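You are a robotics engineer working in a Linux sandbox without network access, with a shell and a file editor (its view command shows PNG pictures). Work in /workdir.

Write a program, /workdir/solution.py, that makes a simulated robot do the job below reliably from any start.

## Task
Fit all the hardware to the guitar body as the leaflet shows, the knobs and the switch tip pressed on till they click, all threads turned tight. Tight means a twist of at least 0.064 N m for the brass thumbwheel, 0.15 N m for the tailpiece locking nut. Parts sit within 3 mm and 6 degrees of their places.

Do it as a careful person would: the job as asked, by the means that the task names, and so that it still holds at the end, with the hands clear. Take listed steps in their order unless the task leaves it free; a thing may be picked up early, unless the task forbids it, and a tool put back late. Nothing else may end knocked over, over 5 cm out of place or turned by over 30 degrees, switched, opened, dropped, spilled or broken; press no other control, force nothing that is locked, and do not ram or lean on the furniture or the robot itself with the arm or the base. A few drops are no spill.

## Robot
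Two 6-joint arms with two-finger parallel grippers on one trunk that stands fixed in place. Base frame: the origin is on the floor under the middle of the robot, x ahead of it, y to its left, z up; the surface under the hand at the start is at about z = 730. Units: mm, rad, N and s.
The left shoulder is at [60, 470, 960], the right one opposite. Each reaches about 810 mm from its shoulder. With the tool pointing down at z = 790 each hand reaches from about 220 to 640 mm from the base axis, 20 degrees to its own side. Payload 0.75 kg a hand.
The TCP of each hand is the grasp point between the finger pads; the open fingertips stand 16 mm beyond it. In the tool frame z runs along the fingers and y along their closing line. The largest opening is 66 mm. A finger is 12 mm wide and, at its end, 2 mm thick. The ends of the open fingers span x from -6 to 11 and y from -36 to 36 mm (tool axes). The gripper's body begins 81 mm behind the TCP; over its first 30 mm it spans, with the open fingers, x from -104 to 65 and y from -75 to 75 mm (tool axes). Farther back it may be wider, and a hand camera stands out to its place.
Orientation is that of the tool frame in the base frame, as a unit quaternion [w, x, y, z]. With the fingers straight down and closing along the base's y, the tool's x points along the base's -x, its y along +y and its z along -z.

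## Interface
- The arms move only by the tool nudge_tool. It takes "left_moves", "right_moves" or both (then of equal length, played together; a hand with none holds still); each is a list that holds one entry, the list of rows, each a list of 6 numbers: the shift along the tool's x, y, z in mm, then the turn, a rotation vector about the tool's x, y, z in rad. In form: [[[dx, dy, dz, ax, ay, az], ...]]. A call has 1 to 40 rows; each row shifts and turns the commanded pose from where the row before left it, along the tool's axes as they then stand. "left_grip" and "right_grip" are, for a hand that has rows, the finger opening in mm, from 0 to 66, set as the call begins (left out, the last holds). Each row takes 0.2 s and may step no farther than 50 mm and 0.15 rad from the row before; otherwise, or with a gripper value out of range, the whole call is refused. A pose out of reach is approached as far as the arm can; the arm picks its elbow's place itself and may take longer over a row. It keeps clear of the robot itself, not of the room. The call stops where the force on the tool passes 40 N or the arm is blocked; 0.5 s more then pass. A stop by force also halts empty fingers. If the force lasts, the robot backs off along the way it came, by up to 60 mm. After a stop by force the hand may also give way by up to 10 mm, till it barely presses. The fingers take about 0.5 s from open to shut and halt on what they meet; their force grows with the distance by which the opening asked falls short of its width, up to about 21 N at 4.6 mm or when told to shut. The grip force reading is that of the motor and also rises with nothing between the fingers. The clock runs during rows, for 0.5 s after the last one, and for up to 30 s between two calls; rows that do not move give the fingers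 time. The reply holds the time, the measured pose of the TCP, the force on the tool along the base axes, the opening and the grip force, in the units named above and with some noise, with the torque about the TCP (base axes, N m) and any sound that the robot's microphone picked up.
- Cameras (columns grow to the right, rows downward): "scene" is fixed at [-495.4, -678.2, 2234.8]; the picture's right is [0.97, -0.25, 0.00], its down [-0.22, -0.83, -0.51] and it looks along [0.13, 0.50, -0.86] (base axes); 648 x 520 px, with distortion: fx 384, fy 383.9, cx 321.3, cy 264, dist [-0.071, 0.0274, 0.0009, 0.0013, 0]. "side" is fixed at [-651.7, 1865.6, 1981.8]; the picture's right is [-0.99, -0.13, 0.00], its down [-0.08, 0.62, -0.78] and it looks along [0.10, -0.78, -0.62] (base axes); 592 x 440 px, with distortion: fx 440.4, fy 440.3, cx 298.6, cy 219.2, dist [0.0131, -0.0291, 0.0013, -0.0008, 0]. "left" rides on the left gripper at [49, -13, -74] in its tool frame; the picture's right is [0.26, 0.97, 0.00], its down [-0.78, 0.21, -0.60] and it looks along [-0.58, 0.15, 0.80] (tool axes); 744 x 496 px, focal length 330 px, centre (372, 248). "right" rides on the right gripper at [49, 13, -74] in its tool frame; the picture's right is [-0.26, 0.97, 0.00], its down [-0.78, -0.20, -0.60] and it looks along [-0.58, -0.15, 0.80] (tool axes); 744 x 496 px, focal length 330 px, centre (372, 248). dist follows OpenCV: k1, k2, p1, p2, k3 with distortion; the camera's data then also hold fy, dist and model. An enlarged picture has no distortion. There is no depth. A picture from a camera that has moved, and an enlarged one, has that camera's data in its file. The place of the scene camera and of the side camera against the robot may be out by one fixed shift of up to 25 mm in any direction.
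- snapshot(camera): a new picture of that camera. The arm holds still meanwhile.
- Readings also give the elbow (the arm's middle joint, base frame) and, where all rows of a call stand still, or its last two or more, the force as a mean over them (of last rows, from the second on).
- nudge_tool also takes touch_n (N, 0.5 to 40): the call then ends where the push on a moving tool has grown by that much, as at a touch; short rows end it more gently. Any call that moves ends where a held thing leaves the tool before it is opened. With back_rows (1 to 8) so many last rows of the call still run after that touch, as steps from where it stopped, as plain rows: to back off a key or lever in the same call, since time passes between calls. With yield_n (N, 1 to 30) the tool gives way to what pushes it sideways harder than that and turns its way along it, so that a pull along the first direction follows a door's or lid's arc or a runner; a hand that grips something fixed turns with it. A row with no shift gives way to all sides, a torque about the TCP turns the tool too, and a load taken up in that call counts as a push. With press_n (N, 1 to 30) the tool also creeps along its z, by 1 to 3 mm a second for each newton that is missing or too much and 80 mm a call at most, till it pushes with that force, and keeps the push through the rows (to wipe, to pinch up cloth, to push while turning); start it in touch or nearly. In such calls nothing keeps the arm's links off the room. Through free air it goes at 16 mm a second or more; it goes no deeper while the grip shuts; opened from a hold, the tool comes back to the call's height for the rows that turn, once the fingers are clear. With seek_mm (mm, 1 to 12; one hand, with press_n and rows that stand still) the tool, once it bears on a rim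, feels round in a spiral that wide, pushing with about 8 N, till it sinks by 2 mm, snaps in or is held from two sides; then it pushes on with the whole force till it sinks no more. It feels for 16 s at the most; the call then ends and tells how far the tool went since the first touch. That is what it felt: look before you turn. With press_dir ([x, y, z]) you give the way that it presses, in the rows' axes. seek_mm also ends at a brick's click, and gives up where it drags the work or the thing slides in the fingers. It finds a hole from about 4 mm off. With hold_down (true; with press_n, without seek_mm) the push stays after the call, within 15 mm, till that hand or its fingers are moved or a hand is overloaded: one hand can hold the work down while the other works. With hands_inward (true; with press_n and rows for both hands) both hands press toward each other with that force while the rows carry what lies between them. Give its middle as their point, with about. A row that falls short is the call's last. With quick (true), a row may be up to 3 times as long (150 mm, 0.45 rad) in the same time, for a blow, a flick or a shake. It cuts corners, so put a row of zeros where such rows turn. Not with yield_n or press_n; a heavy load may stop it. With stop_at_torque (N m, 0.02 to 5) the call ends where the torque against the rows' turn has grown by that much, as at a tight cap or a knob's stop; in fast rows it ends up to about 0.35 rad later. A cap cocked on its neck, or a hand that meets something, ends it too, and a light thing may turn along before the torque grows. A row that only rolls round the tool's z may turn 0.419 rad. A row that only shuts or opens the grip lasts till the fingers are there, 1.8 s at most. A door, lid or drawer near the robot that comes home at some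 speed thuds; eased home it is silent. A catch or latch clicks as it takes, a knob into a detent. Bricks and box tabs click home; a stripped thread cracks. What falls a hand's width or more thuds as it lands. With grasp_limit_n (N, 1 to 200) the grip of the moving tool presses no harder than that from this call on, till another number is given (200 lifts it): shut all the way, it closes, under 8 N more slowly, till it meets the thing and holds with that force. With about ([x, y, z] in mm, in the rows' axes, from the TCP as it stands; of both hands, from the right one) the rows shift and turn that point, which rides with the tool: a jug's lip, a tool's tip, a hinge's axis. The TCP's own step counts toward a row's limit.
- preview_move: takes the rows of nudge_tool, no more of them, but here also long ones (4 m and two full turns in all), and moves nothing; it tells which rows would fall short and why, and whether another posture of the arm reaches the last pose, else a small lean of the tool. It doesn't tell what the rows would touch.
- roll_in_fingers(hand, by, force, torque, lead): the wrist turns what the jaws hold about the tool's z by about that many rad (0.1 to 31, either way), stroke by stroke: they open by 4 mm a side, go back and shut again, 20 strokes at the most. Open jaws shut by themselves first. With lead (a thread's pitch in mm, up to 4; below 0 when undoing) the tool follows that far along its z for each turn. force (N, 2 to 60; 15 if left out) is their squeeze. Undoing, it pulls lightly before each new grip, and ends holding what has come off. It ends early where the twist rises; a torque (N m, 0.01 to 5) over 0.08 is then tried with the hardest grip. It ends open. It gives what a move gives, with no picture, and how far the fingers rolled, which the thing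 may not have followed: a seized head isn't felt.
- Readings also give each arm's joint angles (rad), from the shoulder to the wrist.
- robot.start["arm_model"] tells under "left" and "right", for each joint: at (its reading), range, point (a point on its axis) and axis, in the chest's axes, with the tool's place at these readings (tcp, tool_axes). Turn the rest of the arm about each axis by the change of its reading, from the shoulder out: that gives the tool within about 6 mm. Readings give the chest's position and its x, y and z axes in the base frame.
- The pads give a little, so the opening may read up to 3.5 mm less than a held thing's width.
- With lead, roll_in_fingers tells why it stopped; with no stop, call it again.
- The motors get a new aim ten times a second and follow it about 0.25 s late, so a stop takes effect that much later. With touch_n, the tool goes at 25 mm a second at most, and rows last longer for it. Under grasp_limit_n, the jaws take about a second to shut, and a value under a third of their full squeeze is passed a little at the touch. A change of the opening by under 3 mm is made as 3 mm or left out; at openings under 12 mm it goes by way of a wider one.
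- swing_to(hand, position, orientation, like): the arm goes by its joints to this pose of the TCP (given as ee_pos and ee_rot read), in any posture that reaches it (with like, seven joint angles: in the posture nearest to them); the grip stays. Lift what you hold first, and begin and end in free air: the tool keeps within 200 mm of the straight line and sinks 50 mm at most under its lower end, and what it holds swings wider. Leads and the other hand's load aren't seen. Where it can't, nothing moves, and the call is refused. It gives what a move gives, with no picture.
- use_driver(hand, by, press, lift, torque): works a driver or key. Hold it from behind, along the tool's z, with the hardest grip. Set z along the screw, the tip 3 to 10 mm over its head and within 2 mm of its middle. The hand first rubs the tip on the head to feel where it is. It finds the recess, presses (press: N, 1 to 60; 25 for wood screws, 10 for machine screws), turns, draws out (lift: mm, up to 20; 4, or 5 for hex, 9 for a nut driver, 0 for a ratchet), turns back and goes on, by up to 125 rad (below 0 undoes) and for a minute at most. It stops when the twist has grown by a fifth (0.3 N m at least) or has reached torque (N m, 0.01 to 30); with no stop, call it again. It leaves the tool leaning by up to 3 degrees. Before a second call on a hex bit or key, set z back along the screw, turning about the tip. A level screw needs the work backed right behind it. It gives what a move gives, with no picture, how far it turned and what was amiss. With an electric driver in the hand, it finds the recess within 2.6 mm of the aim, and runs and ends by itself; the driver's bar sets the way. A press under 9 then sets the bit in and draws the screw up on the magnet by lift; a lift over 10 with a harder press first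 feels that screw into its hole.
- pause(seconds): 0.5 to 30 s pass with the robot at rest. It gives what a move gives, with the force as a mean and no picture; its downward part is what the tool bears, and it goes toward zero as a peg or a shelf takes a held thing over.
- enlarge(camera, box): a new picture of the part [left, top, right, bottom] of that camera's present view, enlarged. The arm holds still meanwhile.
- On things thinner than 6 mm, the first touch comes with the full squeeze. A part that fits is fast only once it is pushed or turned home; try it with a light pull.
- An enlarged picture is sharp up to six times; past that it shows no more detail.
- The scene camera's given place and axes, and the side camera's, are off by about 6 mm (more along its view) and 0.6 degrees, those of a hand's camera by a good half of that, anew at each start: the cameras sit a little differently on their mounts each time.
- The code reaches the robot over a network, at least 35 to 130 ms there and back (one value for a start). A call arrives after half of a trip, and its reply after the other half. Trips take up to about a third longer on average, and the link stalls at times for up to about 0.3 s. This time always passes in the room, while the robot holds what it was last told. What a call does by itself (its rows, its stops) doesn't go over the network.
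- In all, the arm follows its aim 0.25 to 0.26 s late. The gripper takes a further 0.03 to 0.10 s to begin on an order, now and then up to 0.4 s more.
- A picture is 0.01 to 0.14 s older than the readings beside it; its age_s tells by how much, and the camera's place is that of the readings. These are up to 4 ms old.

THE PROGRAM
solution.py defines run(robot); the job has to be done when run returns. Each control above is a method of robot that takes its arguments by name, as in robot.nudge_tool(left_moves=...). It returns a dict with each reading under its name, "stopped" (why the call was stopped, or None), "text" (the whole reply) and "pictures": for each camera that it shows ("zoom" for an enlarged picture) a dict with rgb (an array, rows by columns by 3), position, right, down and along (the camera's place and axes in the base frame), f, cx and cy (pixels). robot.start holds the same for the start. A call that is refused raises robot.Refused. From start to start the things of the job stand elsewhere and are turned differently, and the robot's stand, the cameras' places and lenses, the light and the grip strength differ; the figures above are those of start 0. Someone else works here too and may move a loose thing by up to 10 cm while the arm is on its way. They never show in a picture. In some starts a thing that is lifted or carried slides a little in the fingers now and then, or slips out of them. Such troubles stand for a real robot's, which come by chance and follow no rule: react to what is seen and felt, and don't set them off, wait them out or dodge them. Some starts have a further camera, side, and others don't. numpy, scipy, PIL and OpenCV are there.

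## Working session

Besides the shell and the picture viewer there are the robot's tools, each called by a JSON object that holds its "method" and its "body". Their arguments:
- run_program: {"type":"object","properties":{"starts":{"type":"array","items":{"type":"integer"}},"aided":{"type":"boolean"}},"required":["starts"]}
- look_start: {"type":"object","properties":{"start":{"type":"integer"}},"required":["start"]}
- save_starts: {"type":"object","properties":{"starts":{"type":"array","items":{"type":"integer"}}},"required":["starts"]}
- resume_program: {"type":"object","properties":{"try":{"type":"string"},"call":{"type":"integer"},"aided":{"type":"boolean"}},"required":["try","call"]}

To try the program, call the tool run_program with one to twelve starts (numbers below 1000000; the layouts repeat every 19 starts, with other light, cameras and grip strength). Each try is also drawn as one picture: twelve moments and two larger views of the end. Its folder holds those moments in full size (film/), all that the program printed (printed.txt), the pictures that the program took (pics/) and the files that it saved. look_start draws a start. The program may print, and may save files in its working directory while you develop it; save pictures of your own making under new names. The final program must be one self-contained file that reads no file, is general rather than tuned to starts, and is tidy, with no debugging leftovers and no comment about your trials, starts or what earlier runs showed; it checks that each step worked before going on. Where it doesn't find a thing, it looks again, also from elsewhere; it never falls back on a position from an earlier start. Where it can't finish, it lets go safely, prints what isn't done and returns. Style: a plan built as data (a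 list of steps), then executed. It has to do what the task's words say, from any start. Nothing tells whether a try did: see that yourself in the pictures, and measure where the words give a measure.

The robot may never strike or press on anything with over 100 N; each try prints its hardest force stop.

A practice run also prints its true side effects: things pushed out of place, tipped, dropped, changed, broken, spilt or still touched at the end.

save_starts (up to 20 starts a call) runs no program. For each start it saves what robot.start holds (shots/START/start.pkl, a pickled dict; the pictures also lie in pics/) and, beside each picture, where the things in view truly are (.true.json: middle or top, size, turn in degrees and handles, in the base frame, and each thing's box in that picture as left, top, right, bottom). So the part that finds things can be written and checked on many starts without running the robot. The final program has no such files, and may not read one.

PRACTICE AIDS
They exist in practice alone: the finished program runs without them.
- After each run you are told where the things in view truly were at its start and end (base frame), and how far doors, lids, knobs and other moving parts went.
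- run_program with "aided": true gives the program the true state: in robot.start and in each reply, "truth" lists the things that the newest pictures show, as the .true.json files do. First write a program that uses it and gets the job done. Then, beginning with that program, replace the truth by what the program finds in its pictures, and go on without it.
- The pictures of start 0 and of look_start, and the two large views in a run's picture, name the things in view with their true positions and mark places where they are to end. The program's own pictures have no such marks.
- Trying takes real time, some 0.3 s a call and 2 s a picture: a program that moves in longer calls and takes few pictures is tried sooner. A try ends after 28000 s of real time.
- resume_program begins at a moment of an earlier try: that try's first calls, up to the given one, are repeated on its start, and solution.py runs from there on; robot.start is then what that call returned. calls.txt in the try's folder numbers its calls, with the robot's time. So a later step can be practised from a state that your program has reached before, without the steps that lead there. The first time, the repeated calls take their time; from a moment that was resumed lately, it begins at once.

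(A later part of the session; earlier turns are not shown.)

```bash
cd /workdir; cat src/a_geometry.py src/b_edges.py
```

```text
from dataclasses import dataclass, field
from itertools import product

import cv2
import numpy as np
from scipy.interpolate import CubicSpline
from scipy.spatial.transform import Rotation

# ----------------------------------------------------------------------------
# Geometry. A pose is a 4 x 4 matrix; lengths are in mm, angles in rad.
# ----------------------------------------------------------------------------
EX, EY, EZ = np.eye(3)
DEG = np.pi / 180


def unit(v):
    v = np.asarray(v, float)
    return v / np.maximum(np.linalg.norm(v, axis=-1, keepdims=True), 1e-12)


def norm(v):
    return float(np.linalg.norm(v))


def cross(a, b):
    a, b = np.asarray(a), np.asarray(b)
    return np.stack([a[..., 1] * b[..., 2] - a[..., 2] * b[..., 1],
                     a[..., 2] * b[..., 0] - a[..., 0] * b[..., 2],
                     a[..., 0] * b[..., 1] - a[..., 1] * b[..., 0]], axis=-1)


def rot(vector):
    return cv2.Rodrigues(np.array(vector, float))[0]


def rotvec(R):
    skew = 0.5 * np.array([R[2, 1] - R[1, 2], R[0, 2] - R[2, 0], R[1, 0] - R[0, 1]])
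    sine, cosine = norm(skew), 0.5 * (np.trace(R) - 1)
    if cosine < -0.9:
        return Rotation.from_matrix(R).as_rotvec()
    return skew * (np.arctan2(sine, cosine) / sine if sine > 1e-9 else 1.0)


def pose(p=(0, 0, 0), R=None):
    T = np.eye(4)
    T[:3, 3] = p
    if R is not None:
        T[:3, :3] = R
    return T


def inverse(T):
    return pose(-T[:3, :3].T @ T[:3, 3], T[:3, :3].T)


def apply(T, points):
    return np.asarray(points, float) @ T[:3, :3].T + T[:3, 3]


def shifted(T, by):
    return pose(T[:3, 3] + by, T[:3, :3])


def turned(T, vector, about):
    R = rot(vector)
    return pose(about + R @ (T[:3, 3] - about), R @ T[:3, :3])


def gap(A, B):
    """The shift and the turn that lead from pose A to pose B."""
    return np.r_[B[:3, 3] - A[:3, 3], rotvec(B[:3, :3] @ A[:3, :3].T)]


def blend(A, B, share):
    step = gap(A, B) * share
    return pose(A[:3, 3] + step[:3], rot(step[3:]) @ A[:3, :3])


def turn_onto(a, b):
    """The least turn that lays direction a onto direction b."""
    axis = cross(a, b)
    if norm(axis) < 1e-9 and a @ b < 0:
        return np.pi * unit(cross(a, EX if abs(a[0]) < 0.9 else EY))
    return unit(axis) * np.arctan2(norm(axis), a @ b)


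def angle(a, b):
    return float(np.arccos(np.clip(unit(a) @ unit(b), -1, 1)))


def wrap(a, period=2 * np.pi):
    return (a + period / 2) % period - period / 2


def heading(a):
    return np.stack([np.cos(a), np.sin(a), np.zeros_like(a)], axis=-1)


# ----------------------------------------------------------------------------
# Pictures, and fitting the edges of a known shape to them.
# ----------------------------------------------------------------------------
ANY = np.zeros(3)
LIGHT = np.array([0.58, 0.58, 0.58])
BLUE = np.array([-0.45, -0.25, 0.95])
TEAL = np.array([-1.0, 0.3, 0.5])


class View:
    """One picture, with the pose T of its camera and a mask of what is hidden."""

    def __init__(self, picture, T):
        self.rgb = np.ascontiguousarray(picture["rgb"])
        self.image = cv2.GaussianBlur(self.rgb.astype(np.float32), (0, 0), 0.7)
        self.f = picture["f"]
        self.centre = np.array([picture["cx"], picture["cy"]]) - 0.5
        self.T = T
        self.hidden = np.zeros(self.rgb.shape[:2], np.uint8)

    def project(self, points):
        c = (np.asarray(points, float) - self.T[:3, 3]) @ self.T[:3, :3]
        return self.f * c[..., :2] / np.maximum(c[..., 2:], 1.0) + self.centre

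    def depth(self, points):
        return (np.asarray(points, float) - self.T[:3, 3]) @ self.T[:3, 2]

    def ray(self, uv):
        d = (np.asarray(uv, float) - self.centre) / self.f
        return np.concatenate([d, np.ones_like(d[..., :1])], axis=-1) @ self.T[:3, :3].T

    def on_level(self, uv, z):
        ray = self.ray(uv)
        return self.T[:3, 3] + ray * (z - self.T[2, 3]) / np.minimum(ray[..., 2:], -1e-3)

    def sample(self, uv, image=None):
        uv = np.asarray(uv, np.float32)
        return cv2.remap(self.image if image is None else image, uv[..., 0], uv[..., 1],
                         cv2.INTER_LINEAR, borderMode=cv2.BORDER_REPLICATE)

    def sees(self, uv, mask=None, border=3):
        mask = self.hidden if mask is None else mask
        rows, cols = mask.shape
        u, v = np.round(np.clip(uv, -1e4, 1e4)).astype(int).T
        inside = (u >= border) & (v >= border) & (u < cols - border) & (v < rows - border)
        return inside & (mask[np.clip(v, 0, rows - 1), np.clip(u, 0, cols - 1)] == 0)

    def mask(self, solids, grow=0, base=None):
        """Marks the pixels that convex solids, given by their corners, cover."""
        mask = np.zeros_like(self.hidden) if base is None else base.copy()
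        for corners in solids:
            ahead = corners[self.depth(corners) > 5]
            if len(ahead) >= 3:
                hull = cv2.convexHull(np.clip(self.project(ahead), -2e4, 2e4).round().astype(np.int32))
                cv2.fillConvexPoly(mask, hull, 1)
                if grow:
                    cv2.polylines(mask, [hull], True, 1, 2 * int(grow))
        return mask


def edges(points, tangents, sides, colour=ANY, weight=1.0):
    """Edge samples, one a row. `sides` point to where the picture has more of `colour`."""
    points = np.asarray(points, float).reshape(-1, 3)
    columns = [np.broadcast_to(c, points.shape) for c in (points, tangents, sides, colour)]
    return np.hstack(columns + [np.full((len(points), 1), weight)])


def line(a, b, side, colour=ANY, step=2.0, weight=1.0, count=None):
    a, b = np.array(a, float), np.array(b, float)
    n = count or max(2, int(norm(b - a) / step))
    return edges(a + np.outer((np.arange(n) + 0.5) / n, b - a), unit(b - a), side, colour, weight)


def circle(centre, radius, colour=ANY, count=24, weight=1.0):
    out = heading((np.arange(count) + 0.5) * 2 * np.pi / count)
    return edges(np.array(centre) + radius * out, cross(EZ, out), -out, colour, weight)


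def flanks(centre, radius, low, high, eye, colour=ANY, count=6, weight=1.0):
    """The two lines along which an upright cylinder is seen against its background."""
    to_eye = eye[:2] - centre[:2]
    spread = np.arccos(min(radius / max(norm(to_eye), 1e-6), 1.0))
    found = []
    for sign in (1, -1):
        out = heading(np.arctan2(to_eye[1], to_eye[0]) + sign * spread)
        foot = np.r_[centre[:2], 0] + radius * out
        found.append(line(foot + low * EZ, foot + high * EZ, -out, colour, weight=weight, count=count))
    return np.vstack(found)


def moved(E, T):
    R = T[:3, :3].T
    return np.hstack([E[:, :3] @ R + T[:3, 3], E[:, 3:6] @ R, E[:, 6:9] @ R, E[:, 9:]])


def in_picture(view, E):
    """Where edge samples lie in a view, and their normals there."""
    uv = view.project(E[:, :3])
    along = unit(view.project(E[:, :3] + 0.1 * E[:, 3:6]) - uv)
    normal = np.c_[along[:, 1], -along[:, 0]]
    side = view.project(E[:, :3] + 0.1 * E[:, 6:9]) - uv
    return uv, normal * np.where((side * normal).sum(1) < 0, -1.0, 1.0)[:, None]


def strength(slope, colour):
    """How much a change of colour looks like the expected edge."""
    size = np.linalg.norm(slope, axis=-1)
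    signed = (slope * colour).sum(-1)
    return np.where(colour.any(-1), np.clip(1.5 * signed, 0, size), size)


def find_edges(view, E, reach, mask=None):
    """Searches across each sample. Gives which were seen, their pixels, normals, offsets, contrasts."""
    uv, normal = in_picture(view, E)
    index = np.flatnonzero(view.sees(uv, mask) & (view.depth(E[:, :3]) > 20))
    uv, normal = uv[index], normal[index]
    if not len(index):
        return index, uv, normal, np.zeros(0), np.zeros(0)
    half = int(np.ceil(reach)) + 2
    steps = np.arange(-half, half + 1.0)
    across = uv[:, None] + steps[None, :, None] * normal[:, None]
    along = np.c_[-normal[:, 1], normal[:, 0]][:, None]
    profile = sum(view.sample(across + k * along) for k in (-1.5, 0, 1.5)) / 3
    score = strength(profile[:, 2:] - profile[:, :-2], E[index, None, 9:12])
    peak = (score[:, 1:-1] >= score[:, 2:]) & (score[:, 1:-1] > score[:, :-2])
    clear = view.sees(across[:, 2:-2].reshape(-1, 2), mask).reshape(len(index), -1)
    merit = np.sqrt(score[:, 1:-1]) * peak * clear * np.exp(-0.5 * (steps[2:-2] / reach) ** 2)
    best = merit.argmax(1) + 1
    rows = np.arange(len(index))
    a, b, c = score[rows, best - 1], score[rows, best], score[rows, best + 1]
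    offset = steps[best + 1] + np.clip(0.5 * (a - c) / np.minimum(a - 2 * b + c, -1e-6), -0.5, 0.5)
    return index, uv, normal, offset, b * (merit[rows, best - 1] > 0)


@dataclass
class Fit:
    T: np.ndarray
    support: float      # share of the samples in view that lie on an edge
    count: int          # samples that lie on an edge
    seen: float         # share of all samples that are in view
    cov: np.ndarray     # of the shift of `about` and the turn


def fit_edges(views, shape, T, spread, reaches, masks=None, about=None, mean=None, noise=1.2):
    """Moves pose T till shape(eye) lies on the views' edges.

    `spread` is the prior about pose `mean`: six deviations, or an information matrix.
    `reaches` are the search distances in pixels of the rounds, coarse to fine."""
    masks = masks or [None] * len(views)
    mean = T if mean is None else mean
    local = np.zeros(3) if about is None else apply(inverse(T), about)
    prior = np.diag(np.array(spread, float) ** -2) if np.ndim(spread) == 1 else spread
    information, good, total, full = prior, 0, 0, 1
    for reach in reaches:
        found, total, full = [], 0, 0
        for view, mask in zip(views, masks):
            E = shape(apply(inverse(T), view.T[:3, 3]))
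            index, uv, normal, offset, contrast = find_edges(view, moved(E, T), reach, mask)
            trust = E[index, 12] * np.clip((contrast - 3) / 12, 0, 1)
            found.append((view, E[index, :3], uv + offset[:, None] * normal, normal, trust))
            total, full = total + len(index), full + len(E)
        for cutoff in (1.6 * reach, reach, max(0.7 * reach, 1.5)):
            centre = apply(T, local)
            information, good = prior.copy(), 0
            pull = prior @ np.r_[apply(mean, local) - centre, rotvec(mean[:3, :3] @ T[:3, :3].T)]
            for view, points, target, normal, trust in found:
                P = apply(T, points)
                uv = view.project(P)
                error = ((target - uv) * normal).sum(1)
                in_camera = np.c_[normal * view.f, -((uv - view.centre) * normal).sum(1)]
                push = in_camera @ view.T[:3, :3].T / np.maximum(view.depth(P), 1)[:, None]
                J = np.c_[push, cross(P - centre, push)]
                w = trust * np.clip(1 - (error / cutoff) ** 2, 0, 1) ** 2 / max(noise, 0.6 * reach) ** 2
                information += J.T @ (J * w[:, None])
                pull += J.T @ (w * error)
                good += int(((abs(error) < 1.3) & (trust > 0.2)).sum())
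            step = np.linalg.solve(information, pull)
            T = shifted(turned(T, step[3:], centre), step[:3])
    return Fit(T, good / max(total, 1), good, total / max(full, 1), np.linalg.inv(information))


def best_shift(view, E, reach, mask=None):
    """The shift in pixels that lays the samples best on edges, and how well they lie then."""
    uv, normal = in_picture(view, E)
    keep = view.sees(uv, mask)
    if keep.sum() < 6:
        return np.zeros(2), 0.0
    thin = max(1, int(keep.sum()) // 120)
    uv, normal, E = uv[keep][::thin], normal[keep][::thin], E[keep][::thin]
    stride = max(1.0, reach / 12)
    ticks = np.arange(-reach, reach + 0.1, stride)
    shifts = np.array(list(product(ticks, ticks)))
    at = uv[None] + shifts[:, None]
    slope = view.sample(at + stride * normal) - view.sample(at - stride * normal)
    score = np.minimum(strength(slope, E[None, :, 9:12]), 30) @ E[:, 12] / (30 * E[:, 12].sum())
    best = int((score * (1 - 0.15 * (shifts ** 2).sum(1) / reach ** 2)).argmax())
    return shifts[best], float(score[best])
```

```bash
cd /workdir; cat dev/gmodel.py dev/lib.py dev/ba0.py
```

```text
from lib import *
M0=pickle.load(open('/workdir/dev/M0.pkl','rb'))
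TIPX=2.5
def finger_edges(w):
    out=[]
    for s in(1,-1):
        near=np.array([TIPX+4.88,s*(w/2+1.8),16]);far=np.array([TIPX-4.88,s*(w/2-0.1),16])
        up_n=np.array([0.196,s*0.443,-1]);up_f=np.array([-0.366,s*0.101,-1])
        out+=[line(far+EX,far+8.8*EX,(0,-s,0.3),LIGHT,count=12),line(far+2*up_f,far+50*up_f,(0,-s,0),LIGHT,count=30),line(near+3*up_n,near+30*up_n,(1,0,0.3),LIGHT,count=20)]
    return np.vstack(out)
def finger_solids(w):
    blade=np.array([(-2.4,0,16),(7.4,0,16),(-2.4,1.9,16),(7.4,1.9,16),(17.5,5,-35),(17.5,24.6,-35),(-21,5,-35),(-21,24,-35),(-31,7.5,-62),(20,7.5,-62)])
    root=np.array([(x,y,z) for x,z in((-30,-62),(0,-35),(20,-35),(25,-40),(27,-48),(27,-66)) for y in(4,12,20,30,40)])
    return [(p+[0,w/2,0])*[1,s,1] for p in(blade,root) for s in(1,-1)]
def calib_mount(h,pics):
    vs=[View(p,M0[h]) for p,w in pics];w=pics[0][1];v=vs[0];E=finger_edges(w)
    sh,sc=best_shift(v,E,30*v.f/330);T=pose(v.T[:3,:3]@np.r_[sh,0]*100/v.f)
    F=fit_edges(vs,lambda e:E,T,[5,5,5,.004,.004,.004],(16,10,5,3,2,2),mean=np.eye(4),noise=0.5)
    return inverse(F.T)@M0[h],F.support
near=[(-24,-186),(-28,-178),(-29,-165),(-31,-150),(-37,-139),(-46,-135),(-57,-138),(-66,-149),(-74,-162),(-84,-166),(-97,-162),(-107,-149),(-112,-130),(-112,-110),(-109,-90),(-103,-70),(-98,-55),(-97,-42),(-100,-25),(-108,-8),(-119,10),(-131,30),(-141,55),(-146,85),(-144,110),(-137,135),(-124,157),(-104,175),(-80,187),(-50,193),(-20,196)]
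near=[(x-5,y) for x,y in near]
far=[(-x,y) for x,y in near[::-1] if y>-45]+[(104,-60),(109,-85),(115,-110),(119,-135),(119,-160),(113,-180),(103,-194),(90,-198),(77,-195),(70,-186),(65,-170),(57,-161),(45,-161),(36,-167),(32,-178),(27,-189)]
def resample(P,n):
    P=np.array(P,float);t=np.r_[0,np.cumsum(np.linalg.norm(np.diff(P,axis=0),axis=1))];S=CubicSpline(t,P)
    u=np.linspace(0,t[-1],3000);d1,d2=S(u,1),S(u,2);k=abs(d1[:,0]*d2[:,1]-d1[:,1]*d2[:,0])/np.linalg.norm(d1,axis=1)**3
    from scipy.ndimage import gaussian_filter1d
    c=np.cumsum(np.sqrt(gaussian_filter1d(k,25))+0.03);return S(np.interp(np.linspace(c[0],c[-1],n),c,u))
D0=dict(outline=resample(near+[(0,196.5)]+far,84),top=45.,bw=2.0,bh=2.0,
  cav=np.array([0,-1.8,0,-90.7]),cavs=np.array([35.7,19.7]),pocket=np.array([-28,28,-127.]),
  posts=np.array([-37,46.5,37,46.5,-41,101,41,101.]),flange=np.array([6,7.2]),fz=np.array([1.5,1.5]),pr=np.array([2.3,2.8]),ph=np.array([19,19.]),tr=np.array([1.8,2.3]),
  pots=np.array([-91,31,-125,71,-87,95,-107,141.5]),potr=3.,poth=11.,nutr=5.6,nutz=2.,
  sw=np.array([85,-137.]),swr=14.,swz=1.,board=np.array([-170,160,-370,370.]))
def outline(D,n=420):
    P=D['outline'];t=np.r_[0,np.cumsum(np.linalg.norm(np.diff(P,axis=0),axis=1))];S=CubicSpline(t,P)
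    u=np.linspace(2,t[-1]-2,n);T=np.c_[unit(S(u,1)),np.zeros(n)];return np.c_[S(u),np.full(n,D['top'])],T,cross(EZ,T)   # points,tangent,outward
def gmodel(D,eye,level=2):
    P,T,N=outline(D);z=D['top'];out={}
    facing=((eye-P)*N).sum(1)>0
    out['in']=edges(P-N*D['bw']/2,T,N,LIGHT)
    out['out']=edges(P+N*D['bw']/2-np.outer(facing,EZ)*D['bh'],T,np.where(facing[:,None],EZ-0.3*N,-N),LIGHT)
    x0,x1,y0,y1=D['board'];c=8
    out['board']=np.vstack([line((x0,y0+c,0),(x0,y1-c,0),EX,TEAL,count=150),line((x1,y0+c,0),(x1,y1-c,0),-EX,TEAL,count=150),line((x0+c,y0,0),(x1-c,y0,0),EY,TEAL,count=70),line((x0+c,y1,0),(x1-c,y1,0),-EY,TEAL,count=70)])
    if level>=1:
        L=[];a,b=D['cavs']
        for x,y in D['cav'].reshape(2,2):
            for s in(1,-1):
                L+=[line((x-a+4,y+s*b,z),(x+a-4,y+s*b,z),s*EY,WOOD,count=24),line((x+s*a,y-b+4,z),(x+s*a,y+b-4,z),s*EX,WOOD,count=14)]
        out['cav']=np.vstack(L)
        out['flange']=np.vstack([circle((x,y,z+D['fz'][k//2]),D['flange'][k//2],BLUE) for k,(x,y) in enumerate(D['posts'].reshape(4,2))])
        out['switch']=circle((*D['sw'],z+D['swz']),D['swr'],BLUE,count=36)
        L=[]
        for x,y in D['pots'].reshape(4,2):
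            for k in range(6):
                o=heading(np.array(k*np.pi/3+np.pi/2));t=cross(EZ,o);m=np.array([x,y,z+D['nutz']])+o*D['nutr'];L.append(line(m-2*t,m+2*t,-o,BLUE,count=3))
        out['nut']=np.vstack(L)
    if level>=2:
        out['post']=np.vstack([flanks(np.array([x,y]),D['pr'][k//2],z+10,z+D['ph'][k//2]-2,eye,BLUE) for k,(x,y) in enumerate(D['posts'].reshape(4,2))])
        out['tip']=np.vstack([circle((x,y,z+D['ph'][k//2]),D['tr'][k//2],ANY,count=12) for k,(x,y) in enumerate(D['posts'].reshape(4,2))])
        out['pot']=np.vstack([circle((x,y,z+D['poth']),D['potr'],ANY,count=12) for k,(x,y) in enumerate(D['pots'].reshape(4,2))])
    return out
WOOD=np.array([0.7,0.6,-0.4])
def valid(D,eye,M):
    """drop samples that the guitar itself hides"""
    ok={k:np.ones(len(v),bool) for k,v in M.items()}
    B=M['board'][:,:3];poly=outline(D,120)[0][:,:2].astype('f4')
    for zz in(15,30,46):
        Q=B+(eye-B)*zz/eye[2]
        ok['board']&=np.array([cv2.pointPolygonTest(poly,(float(q[0]),float(q[1])),True)<-3 for q in Q])
    for k,hh in(('flange',None),('switch',None),('nut',None)):
        if k in M:
            E=M[k];d=unit((eye-E[:,:3])*[1,1,0]);f=(E[:,6:9]*d).sum(1)   # >0: far side of the disc, where the post may hide it
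            ok[k]=(f>-0.1)&(f<0.8) if k!='nut' else (f>-0.1)&(f<0.85)
    return ok
def top_map(view,z,box,res,image):
    X,Y=np.meshgrid(np.arange(box[0],box[1],res),np.arange(box[2],box[3],res),indexing='ij')
    P=np.stack([X,Y,np.full_like(X,z)],-1);uv=view.project(P)
    ok=view.sees(uv.reshape(-1,2)).reshape(X.shape)&(view.depth(P)>20)
    return view.sample(uv,image),ok
def locate(view,D,centre,span=160,zlev=45):
    """view.T in a frame whose z=0 is the board top; finds guitar pose"""
    I=view.image;lum=I.min(2)
    ridge=np.clip((lum-cv2.morphologyEx(lum,cv2.MORPH_OPEN,np.ones((9,9))))/60,0,1)
    teal=np.clip(((I[...,1]+I[...,2])/2-I[...,0])/(I.sum(2)/3+20)/0.2,0,1)*(I[...,1]>0.8*I[...,2])
    red=np.clip((I[...,0]-I[...,2])/(I.sum(2)/3+20)/0.4-1,0,1)
    res=4.;n=(450+span)
    box=(centre[0]-300-span,centre[0]+300+span,centre[1]-n,centre[1]+n)
    m,ok=top_map(view,zlev,box,res/2,np.dstack([ridge,teal,red]).astype('f4'))
    m=cv2.resize(m*ok[...,None],None,fx=.5,fy=.5,interpolation=cv2.INTER_AREA)
    P=outline(D,200)[0][:,:2];x0,x1,y0,y1=D['board'];B=np.array([(x0,y0),(x1,y0),(x1,y1),(x0,y1)])
    hz=view.T[2,3];best=(-1e9,)
    B=(view.T[:2,3]-centre)+(B-(view.T[:2,3]-centre))*(hz-zlev)/hz
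    for yaw,sc in product(np.arange(-12,13,4)*DEG,(0.88,0.94,1,1.06,1.13)):
        R=rot(EZ*yaw)[:2,:2]*sc;px=lambda Q:(((Q@R.T)+[300,450])/res)[:,::-1].round().astype(np.int32)
        a=np.zeros((150,225),'f4');b=a.copy()-0.02;c=a.copy()-0.02
        cv2.polylines(a,[px(P)],False,1,1);a=cv2.GaussianBlur(a,(0,0),1.8)*8
        cv2.fillPoly(b,[px(B)],0.03);cv2.fillPoly(b,[px(P)],-0.1);cv2.fillPoly(c,[px(P)],0.03)
        S=cv2.matchTemplate(m,np.dstack([a,b,c]),cv2.TM_CCORR);i,j=np.unravel_index(S.argmax(),S.shape)
        if S[i,j]>best[0]: best=(S[i,j],yaw,sc,np.array([box[0]+300+i*res,box[2]+450+j*res]))
    s,yaw,sc,c=best;eye=view.T[:3,3];c3=np.r_[c,zlev];c3=eye+(c3-eye)/sc
    return pose(c3-EZ*zlev,rot(EZ*yaw)),best
def shape(D,level):
    def f(eye):
        M=gmodel(D,eye,level);ok=valid(D,eye,M);return np.vstack([M[k][ok[k]] for k in M])
    return f
import sys,glob,os
sys.path.insert(0,'/workdir/dev')
from load import *
for f in sorted(glob.glob('/workdir/src/*.py')): exec(compile(open(f).read(),f,'exec'))
np.set_printoptions(precision=2,suppress=True,linewidth=200)
def mkview(v,T=None):
    return View(dict(rgb=img(v),f=v['f'],cx=v['cx'],cy=v['cy']),pose(v['p'],Rotation.from_matrix(v['R']).as_matrix()) if T is None else T)
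def draw(view,E,im=None,col=(0,255,0),sc=1,mask=None):
    if im is None:
        im=view.rgb[:,:,::-1].copy()
        if sc!=1: im=cv2.resize(im,None,fx=sc,fy=sc,interpolation=cv2.INTER_CUBIC)
    uv=view.project(E[:,:3]);ok=view.sees(uv,mask)&(view.depth(E[:,:3])>20)
    for p in uv[ok]: cv2.circle(im,tuple(int(x) for x in ((p+0.5)*sc-0.5)*16),16,col,-1,cv2.LINE_AA,4)
    return im
def tile(ims,cols,out='/workdir/pics/m.png',w=None):
    if w: ims=[cv2.resize(i,(w,int(w*i.shape[0]/i.shape[1])),interpolation=cv2.INTER_AREA) for i in ims]
    H=max(i.shape[0] for i in ims);W=max(i.shape[1] for i in ims)
    ims=[cv2.copyMakeBorder(i,0,H-i.shape[0],0,W-i.shape[1],cv2.BORDER_CONSTANT) for i in ims]
    while len(ims)%cols: ims.append(ims[0]*0)
    cv2.imwrite(out,np.vstack([np.hstack(ims[i:i+cols]) for i in range(0,len(ims),cols)]))
from gmodel import *
import time
O=np.array([449,0,739.]);G=[]
for run,excl in(('008_start11',()),('008_start12',()),('006_start6',()),('007_start11',(0,7,9,10,11,12,13,14,21,23,24,25,26,27)),('007_start15',(0,7,9,10,11,12,13,14,21,23,24,25,26,27))):
    V,L=load(run);d=os.path.dirname(V[0]['file']);mount={}
    for h in('left','right'):
        c=json.load(open(f'{d}/000_{h}.json'));c['rgb']=cv2.imread(glob.glob(f"/workdir/shots/{run.split('start')[1]}/pics/000_{h}.png")[0])[:,:,::-1]
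        mount[h],s=calib_mount(h,[(c,66)])
    for g in sorted({v['g'] for v in V}-set(excl)):
        vs=[v for v in V if v['g']==g];h=vs[0]['hand']
        Ts=[shifted(pose(v['p'],Rotation.from_matrix(v['R']).as_matrix())@inverse(M0[h])@mount[h],-O) for v in vs]
        G.append(dict(run=run,g=g,h=h,vs=vs,Ts=Ts,mount=mount[h],w=vs[0]['rd'][h+'_gripper_width'],rd=vs[0]['rd'],model=L[0][2]['arm_model'][h]))
def views(g,T=None,n=None):
    out=[]
    for v,T0 in list(zip(g['vs'],g['Ts']))[:n]:
        w=mkview(v,g['mount']);w.hidden=w.mask(finger_solids(g['w']),4*w.f/330);w.T=T0 if T is None else T@inverse(g['Ts'][0])@T0;out.append(w)
    return out
if __name__=='__main__':
    ims=[]
    for g in G:
        t=time.time();v=views(g,None,1)[0]
        X,b=locate(v,D0,np.zeros(2),60)
        F=fit_edges([v],shape(D0,0),X,[40,40,20,.06,.06,.06],(25,25,16,10,6,4,3),about=v.T[:3,3]+v.T[:3,2]*200)
        F=fit_edges([v],shape(D0,1),F.T,[40,40,20,.06,.06,.06],(6,4,3),about=v.T[:3,3]+v.T[:3,2]*200)
        g['T']=inverse(F.T)@v.T;g['sup']=F.support;e=gap(v.T,g['T'])
        print(g['run'],g['g'],g['h'][0],'%.2f %d'%(F.support,F.count),e[:3].round(0),np.degrees(e[3:]).round(1),end=' | ' if g['g']%2==0 else '\n')
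        v.T=g['T'];im=draw(v,shape(D0,1)(v.T[:3,3]));im[v.hidden>0,2]=80
        if g['run']=='008_start11': ims.append(im)
    tile(ims,4,w=470);pickle.dump(G,open('/workdir/dev/G0.pkl','wb'))
```

```bash
cd /workdir; cat dev/kin0.py dev/dyn.py dev/base0.py dev/load.py dev/plot.py dev/mont.py; tail -40 solution.py
```

```text
import numpy as np
from scipy.spatial.transform import Rotation as Rot
J6=[0,1,3,4,5,6]
def rv2R(v): return Rot.from_rotvec(v).as_matrix()
def R2rv(R): return Rot.from_matrix(R).as_rotvec()
class Kin:
    def __init__(s,m,chest):
        s.q0=np.array(m['at'])[J6];s.pt=np.array(m['point'])[J6]+chest;s.ax=np.array(m['axis'])[J6]
        s.ax/=np.linalg.norm(s.ax,axis=1)[:,None]
        s.p0=np.array(m['tcp'])+chest;s.R0=Rot.from_matrix(np.array(m['tool_axes']).T).as_matrix()
    def fk(s,q):
        R=np.eye(3);t=np.zeros(3);A=[];P=[]
        for j in range(6):
            A.append(R@s.ax[j]);P.append(R@s.pt[j]+t)
            Q=rv2R(s.ax[j]*(q[j]-s.q0[j]));t=t+R@(s.pt[j]-Q@s.pt[j]);R=R@Q
        p=R@s.p0+t;A=np.array(A);P=np.array(P)
        return p,R@s.R0,np.vstack([np.cross(A,p-P).T,A.T]),P
    def ik(s,p,R,q):
        q=np.array(q,float)
        for i in range(30):
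            p1,R1,J,_=s.fk(q);e=np.r_[p-p1,R2rv(R@R1.T)]
            d=np.linalg.solve(J,e);q+=d*min(1,0.3/(abs(d).max()+1e-9))
            if abs(d).max()<1e-7:break
        return q
import sys;sys.path.insert(0,'/workdir/dev')
from load import *;from base0 import *;from kin0 import *;from plot import *
np.set_printoptions(precision=4,suppress=True,linewidth=200)
def qest(K,r,h):
    qr=np.array(r[h+'_joint angles'])[J6];p,R,J,P=K.fk(qr)
    Je=np.zeros((3,6));Je[:,0]=np.cross(J[3:,0],P[2]-P[0]);Je[:,1]=np.cross(J[3:,1],P[2]-P[1])
    A=np.vstack([np.eye(6)/0.0004,J[:3]/0.08,Je/0.08,J[3:]/0.0008])
    b=np.r_[np.zeros(6),(r[h+'_ee_pos']-p)/0.08,(r[h+'_elbow']-P[2])/0.08,R2rv(q2R(r[h+'_ee_rot'])@R.T)/0.0008]
    return qr+np.linalg.lstsq(A,b,rcond=None)[0]
if __name__=='__main__':
  PP=[]
  for run in ('008_start11','008_start12'):
    V,L=load(run)
    K=Kin(L[0][2]['arm_model']['left'],np.array([0,0,960.]))
    D=np.array([np.r_[qest(K,e[2],'left'),e[2]['qc']] for e in L if 'qc' in e[2]])
    Q,C=D[:,:6],D[:,6:]
    PP+=[panel([(C[:60,j]-C[0,j],Q[:60,j]-C[0,j])],title=f'q{j}') for j in range(6)]
    PP+=[panel([((C[a:a+40,j]-Q[a-1:a+39,j]),(Q[a:a+40,j]-Q[a-1:a+39,j])) for a in(60,100,140)],line=False,title='dq vs pull') for j in range(6)]
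    for a in (60,100,140):
        out=[]
        for j in range(6):
            dq=Q[a:a+40,j]-Q[a-1:a+39,j];e=C[a:a+40,j]-Q[a:a+40,j]
            out.append('%5.1f±%.1f %5.1f±%.1f'%tuple(1000*np.array([e[dq>.002].mean(),e[dq>.002].std(),e[dq<-.002].mean(),e[dq<-.002].std()])))
        print(' | '.join(out))
    print((Q[-6:]-Q[-6])[[1,-1]]*1000)
  grid(PP,6)
import numpy as np, pickle, time
from scipy.spatial.transform import Rotation as Rot

def q2R(q): return Rot.from_quat([q[1],q[2],q[3],q[0]]).as_matrix()
DOWN=np.array([[-1,0,0],[0,1,0],[0,0,-1.]])
def rz(a): return Rot.from_rotvec([0,0,a]).as_matrix()
def ry(a): return Rot.from_rotvec([0,a,0]).as_matrix()
def rx(a): return Rot.from_rotvec([a,0,0]).as_matrix()
def rows_to(p0,R0,p1,R1,step=40,astep=0.14):
    rv=Rot.from_matrix(R0.T@R1).as_rotvec()
    n=int(max(1,np.ceil(np.linalg.norm(p1-p0)/step),np.ceil(np.linalg.norm(rv)/astep)))
    rows=[];R=R0
    for i in range(n):
        rows.append([float(x) for x in list(R.T@(p1-p0)/n)+list(rv/n)])
        R=R@Rot.from_rotvec(rv/n).as_matrix()
    return rows
class Rec:
    def __init__(s,robot):
        s.r=robot; s.log=[('start',{},{k:v for k,v in robot.start.items() if k!='pictures'})]; s.last=robot.start
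        s.cmd={h:(np.array(robot.start[h+'_ee_pos']),q2R(robot.start[h+'_ee_rot'])) for h in('left','right')}
    def call(s,name,**k):
        t=time.time()
        r=getattr(s.r,name)(**k)
        s.log.append((name,k,{a:b for a,b in r.items() if a!='pictures'},time.time()-t))
        if 'left_ee_pos' in r: s.last=r
        return r
    def go(s,h,p,R,**k):
        p=np.array(p,float)
        r=s.call('nudge_tool',**{h+'_moves':[rows_to(*s.cmd[h],p,R)]},**k)
        s.cmd[h]=(p,R)
        return r
    def save(s): pickle.dump(s.log,open('log.pkl','wb'))
import pickle,glob,json,cv2,numpy as np
def load(run):
    """pictures of a dev run, in call order: dict(file, hand, R (cam->base, cols right,down,along), p, f,cx,cy, rd (last readings), zoom)"""
    d=glob.glob(f'/workdir/runs/{run}*')[0]
    L=pickle.load(open(d+'/log.pkl','rb'))
    fs=[f for f in sorted(glob.glob(d+'/pics/*.png')) if not f.split('/')[-1].startswith('000')]
    out=[];k=0;rd=None;g=-1
    for e in L:
        if 'left_ee_pos' in e[2]: rd=e[2]
        if e[0] in('snapshot','enlarge'):
            f=fs[k];k+=1;c=json.load(open(f[:-3]+'json'))
            if e[0]=='snapshot': g+=1
            out.append(dict(file=f,hand=e[1]['camera'],R=np.array([c['right'],c['down'],c['along']]).T,p=np.array(c['position']),f=c['f'],cx=c['cx'],cy=c['cy'],rd=rd,zoom=e[0]=='enlarge',g=g))
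    return out,L
def img(v): return cv2.imread(v['file'])[:,:,::-1].copy()
def mosaic(vs,sc=2.0,f0=330.5):
    out=None
    for c in vs:
        im=cv2.imread(c['file']);k=f0*sc/c['f']
        M=np.array([[k,0,372*sc-c['cx']*k],[0,k,248*sc-c['cy']*k]])
        w=cv2.warpAffine(im,M,(int(744*sc),int(496*sc)));m=cv2.warpAffine(np.ones(im.shape[:2],np.uint8),M,(int(744*sc),int(496*sc)),flags=0)
        if out is None: out=w
        else: out[m>0]=w[m>0]
    return out
import cv2,numpy as np
COL=[(200,0,0),(0,0,220),(0,150,0),(0,140,220),(160,0,160),(100,100,0)]
def panel(series,w=300,h=250,title='',line=True):
    im=np.full((h,w,3),255,np.uint8)
    X=np.concatenate([np.ravel(s[0]) for s in series]);Y=np.concatenate([np.ravel(s[1]) for s in series])
    x0,x1,y0,y1=np.nanmin(X),np.nanmax(X)+1e-9,np.nanmin(Y),np.nanmax(Y)+1e-9
    f=lambda x,y:(int(10+(x-x0)/(x1-x0)*(w-20)),int(h-20-(y-y0)/(y1-y0)*(h-40)))
    if x0<0<x1: cv2.line(im,f(0,y0),f(0,y1),(200,200,200))
    if y0<0<y1: cv2.line(im,f(x0,0),f(x1,0),(200,200,200))
    for k,(x,y) in enumerate(series):
        P=[f(a,b) for a,b in zip(x,y) if np.isfinite(a+b)]
        for p in P: cv2.circle(im,p,2,COL[k%6],-1)
        if line: cv2.polylines(im,[np.array(P)],False,COL[k%6])
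    cv2.putText(im,f'{title} y {y0:.3g}..{y1:.3g}',(4,13),0,0.42,(0,0,0));cv2.putText(im,f'x {x0:.3g}..{x1:.3g}',(4,h-4),0,0.42,(0,0,0))
    cv2.rectangle(im,(0,0),(w-1,h-1),(0,0,0));return im
def grid(P,cols,out='/workdir/pics/a.png'):
    while len(P)%cols: P.append(P[0]*0+255)
    cv2.imwrite(out,np.vstack([np.hstack(P[i:i+cols]) for i in range(0,len(P),cols)]))
import sys,cv2,numpy as np,glob
def mont(files,out,cols=3,w=620,label=True):
    ims=[]
    for f in files:
        im=cv2.imread(f) if isinstance(f,str) else f
        im=cv2.resize(im,(w,int(w*2/3)),interpolation=cv2.INTER_AREA)
        if label and isinstance(f,str): cv2.putText(im,f.split('/')[-1][:-4],(4,16),0,0.55,(0,255,0),2)
        ims.append(im)
    while len(ims)%cols: ims.append(ims[0]*0)
    cv2.imwrite(out,np.vstack([np.hstack(ims[i:i+cols]) for i in range(0,len(ims),cols)]))
if __name__=='__main__':
    run=glob.glob(f'/workdir/runs/{int(sys.argv[1]):03d}_*')[0]
    cols=int(sys.argv[2]);w=int(sys.argv[3])
    mont([glob.glob(f'{run}/pics/{int(i):03d}_*.png')[0] for i in sys.argv[4:]],'/workdir/pics/m.png',cols,w)
            A.append(R@s.ax[j]);P.append(R@s.pt[j]+t)
            Q=rv2R(s.ax[j]*(q[j]-s.q0[j]));t=t+R@(s.pt[j]-Q@s.pt[j]);R=R@Q
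        p=R@s.p0+t;A=np.array(A);P=np.array(P)
        return p,R@s.R0,np.vstack([np.cross(A,p-P).T,A.T]),P
    def ik(s,p,R,q):
        q=np.array(q,float)
        for i in range(30):
            p1,R1,J,_=s.fk(q);e=np.r_[p-p1,R2rv(R@R1.T)]
            d=np.linalg.solve(J,e);q+=d*min(1,0.3/(abs(d).max()+1e-9))
            if abs(d).max()<1e-7:break
        return q
def run(robot):
    c=Rec(robot)
    c.go('right',[330,-330,1000],DOWN,right_grip=0)
    top=((0,0,372,248),(186,0,558,248),(372,0,744,248))
    def shots(h,boxes=top):
        c.call('snapshot',camera=h)
        for b in boxes: c.call('enlarge',camera=h,box=list(b))
    for h,sg,views in (('left',1,(([330,100,1080],-0.25,0),([300,120,930],-0.25,0.1),([430,100,930],-0.25,0),([300,300,950],-0.25,0.1),([470,300,900],-0.25,0),([440,200,960],-1.6,0),([370,150,870],-1.2,0),([420,90,930],1.3,0))),
                       ('right',-1,(([330,-40,1080],0.25,0),([290,-90,930],0.25,0.1),([430,-90,930],0.25,0),([300,-300,950],0.25,0.1),([480,-280,900],0.25,0),([440,-190,960],1.6,0),([500,-170,870],1.0,0),([420,-60,930],-1.3,0)))):
        for p,a,t in views:
            c.go(h,p,rz(a)@ry(t)@DOWN,**{h+'_grip':0}); shots(h)
        c.go(h,[330,sg*380,1000],DOWN)
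    h='left';K=Kin(robot.start['arm_model'][h],np.array([0,0,960.]))
    c.go(h,[440,150,860],DOWN)
    q0=K.ik(*c.cmd[h],np.array(c.last[h+'_joint angles'])[J6]);q=q0.copy()
    def jgo(q1,n=1):
        nonlocal q
        rows=[]
        for k in range(1,n+1):
            p,R,_,_=K.fk(q+(q1-q)*k/n);rows+=rows_to(*c.cmd[h],p,R);c.cmd[h]=(p,R)
        c.call('nudge_tool',left_moves=[rows]);c.log[-1][2]['qc']=q1.copy();q=q1.copy()
    rng=np.random.default_rng(1)
    amp=np.array([.012,.022,.018,.02,.02,.02])
    for k in list(range(1,16))+list(range(14,-16,-1))+list(range(-14,1)): jgo(q0+amp*k/15)
    for n in (1,3,8):
        for i in range(40): jgo(q0+amp*rng.uniform(-1.6,1.6,6),n)
    for i in range(5):
        r=c.call('pause',seconds=2);r=c.log[-1][2]['qc']=q.copy()
    c.save()
```

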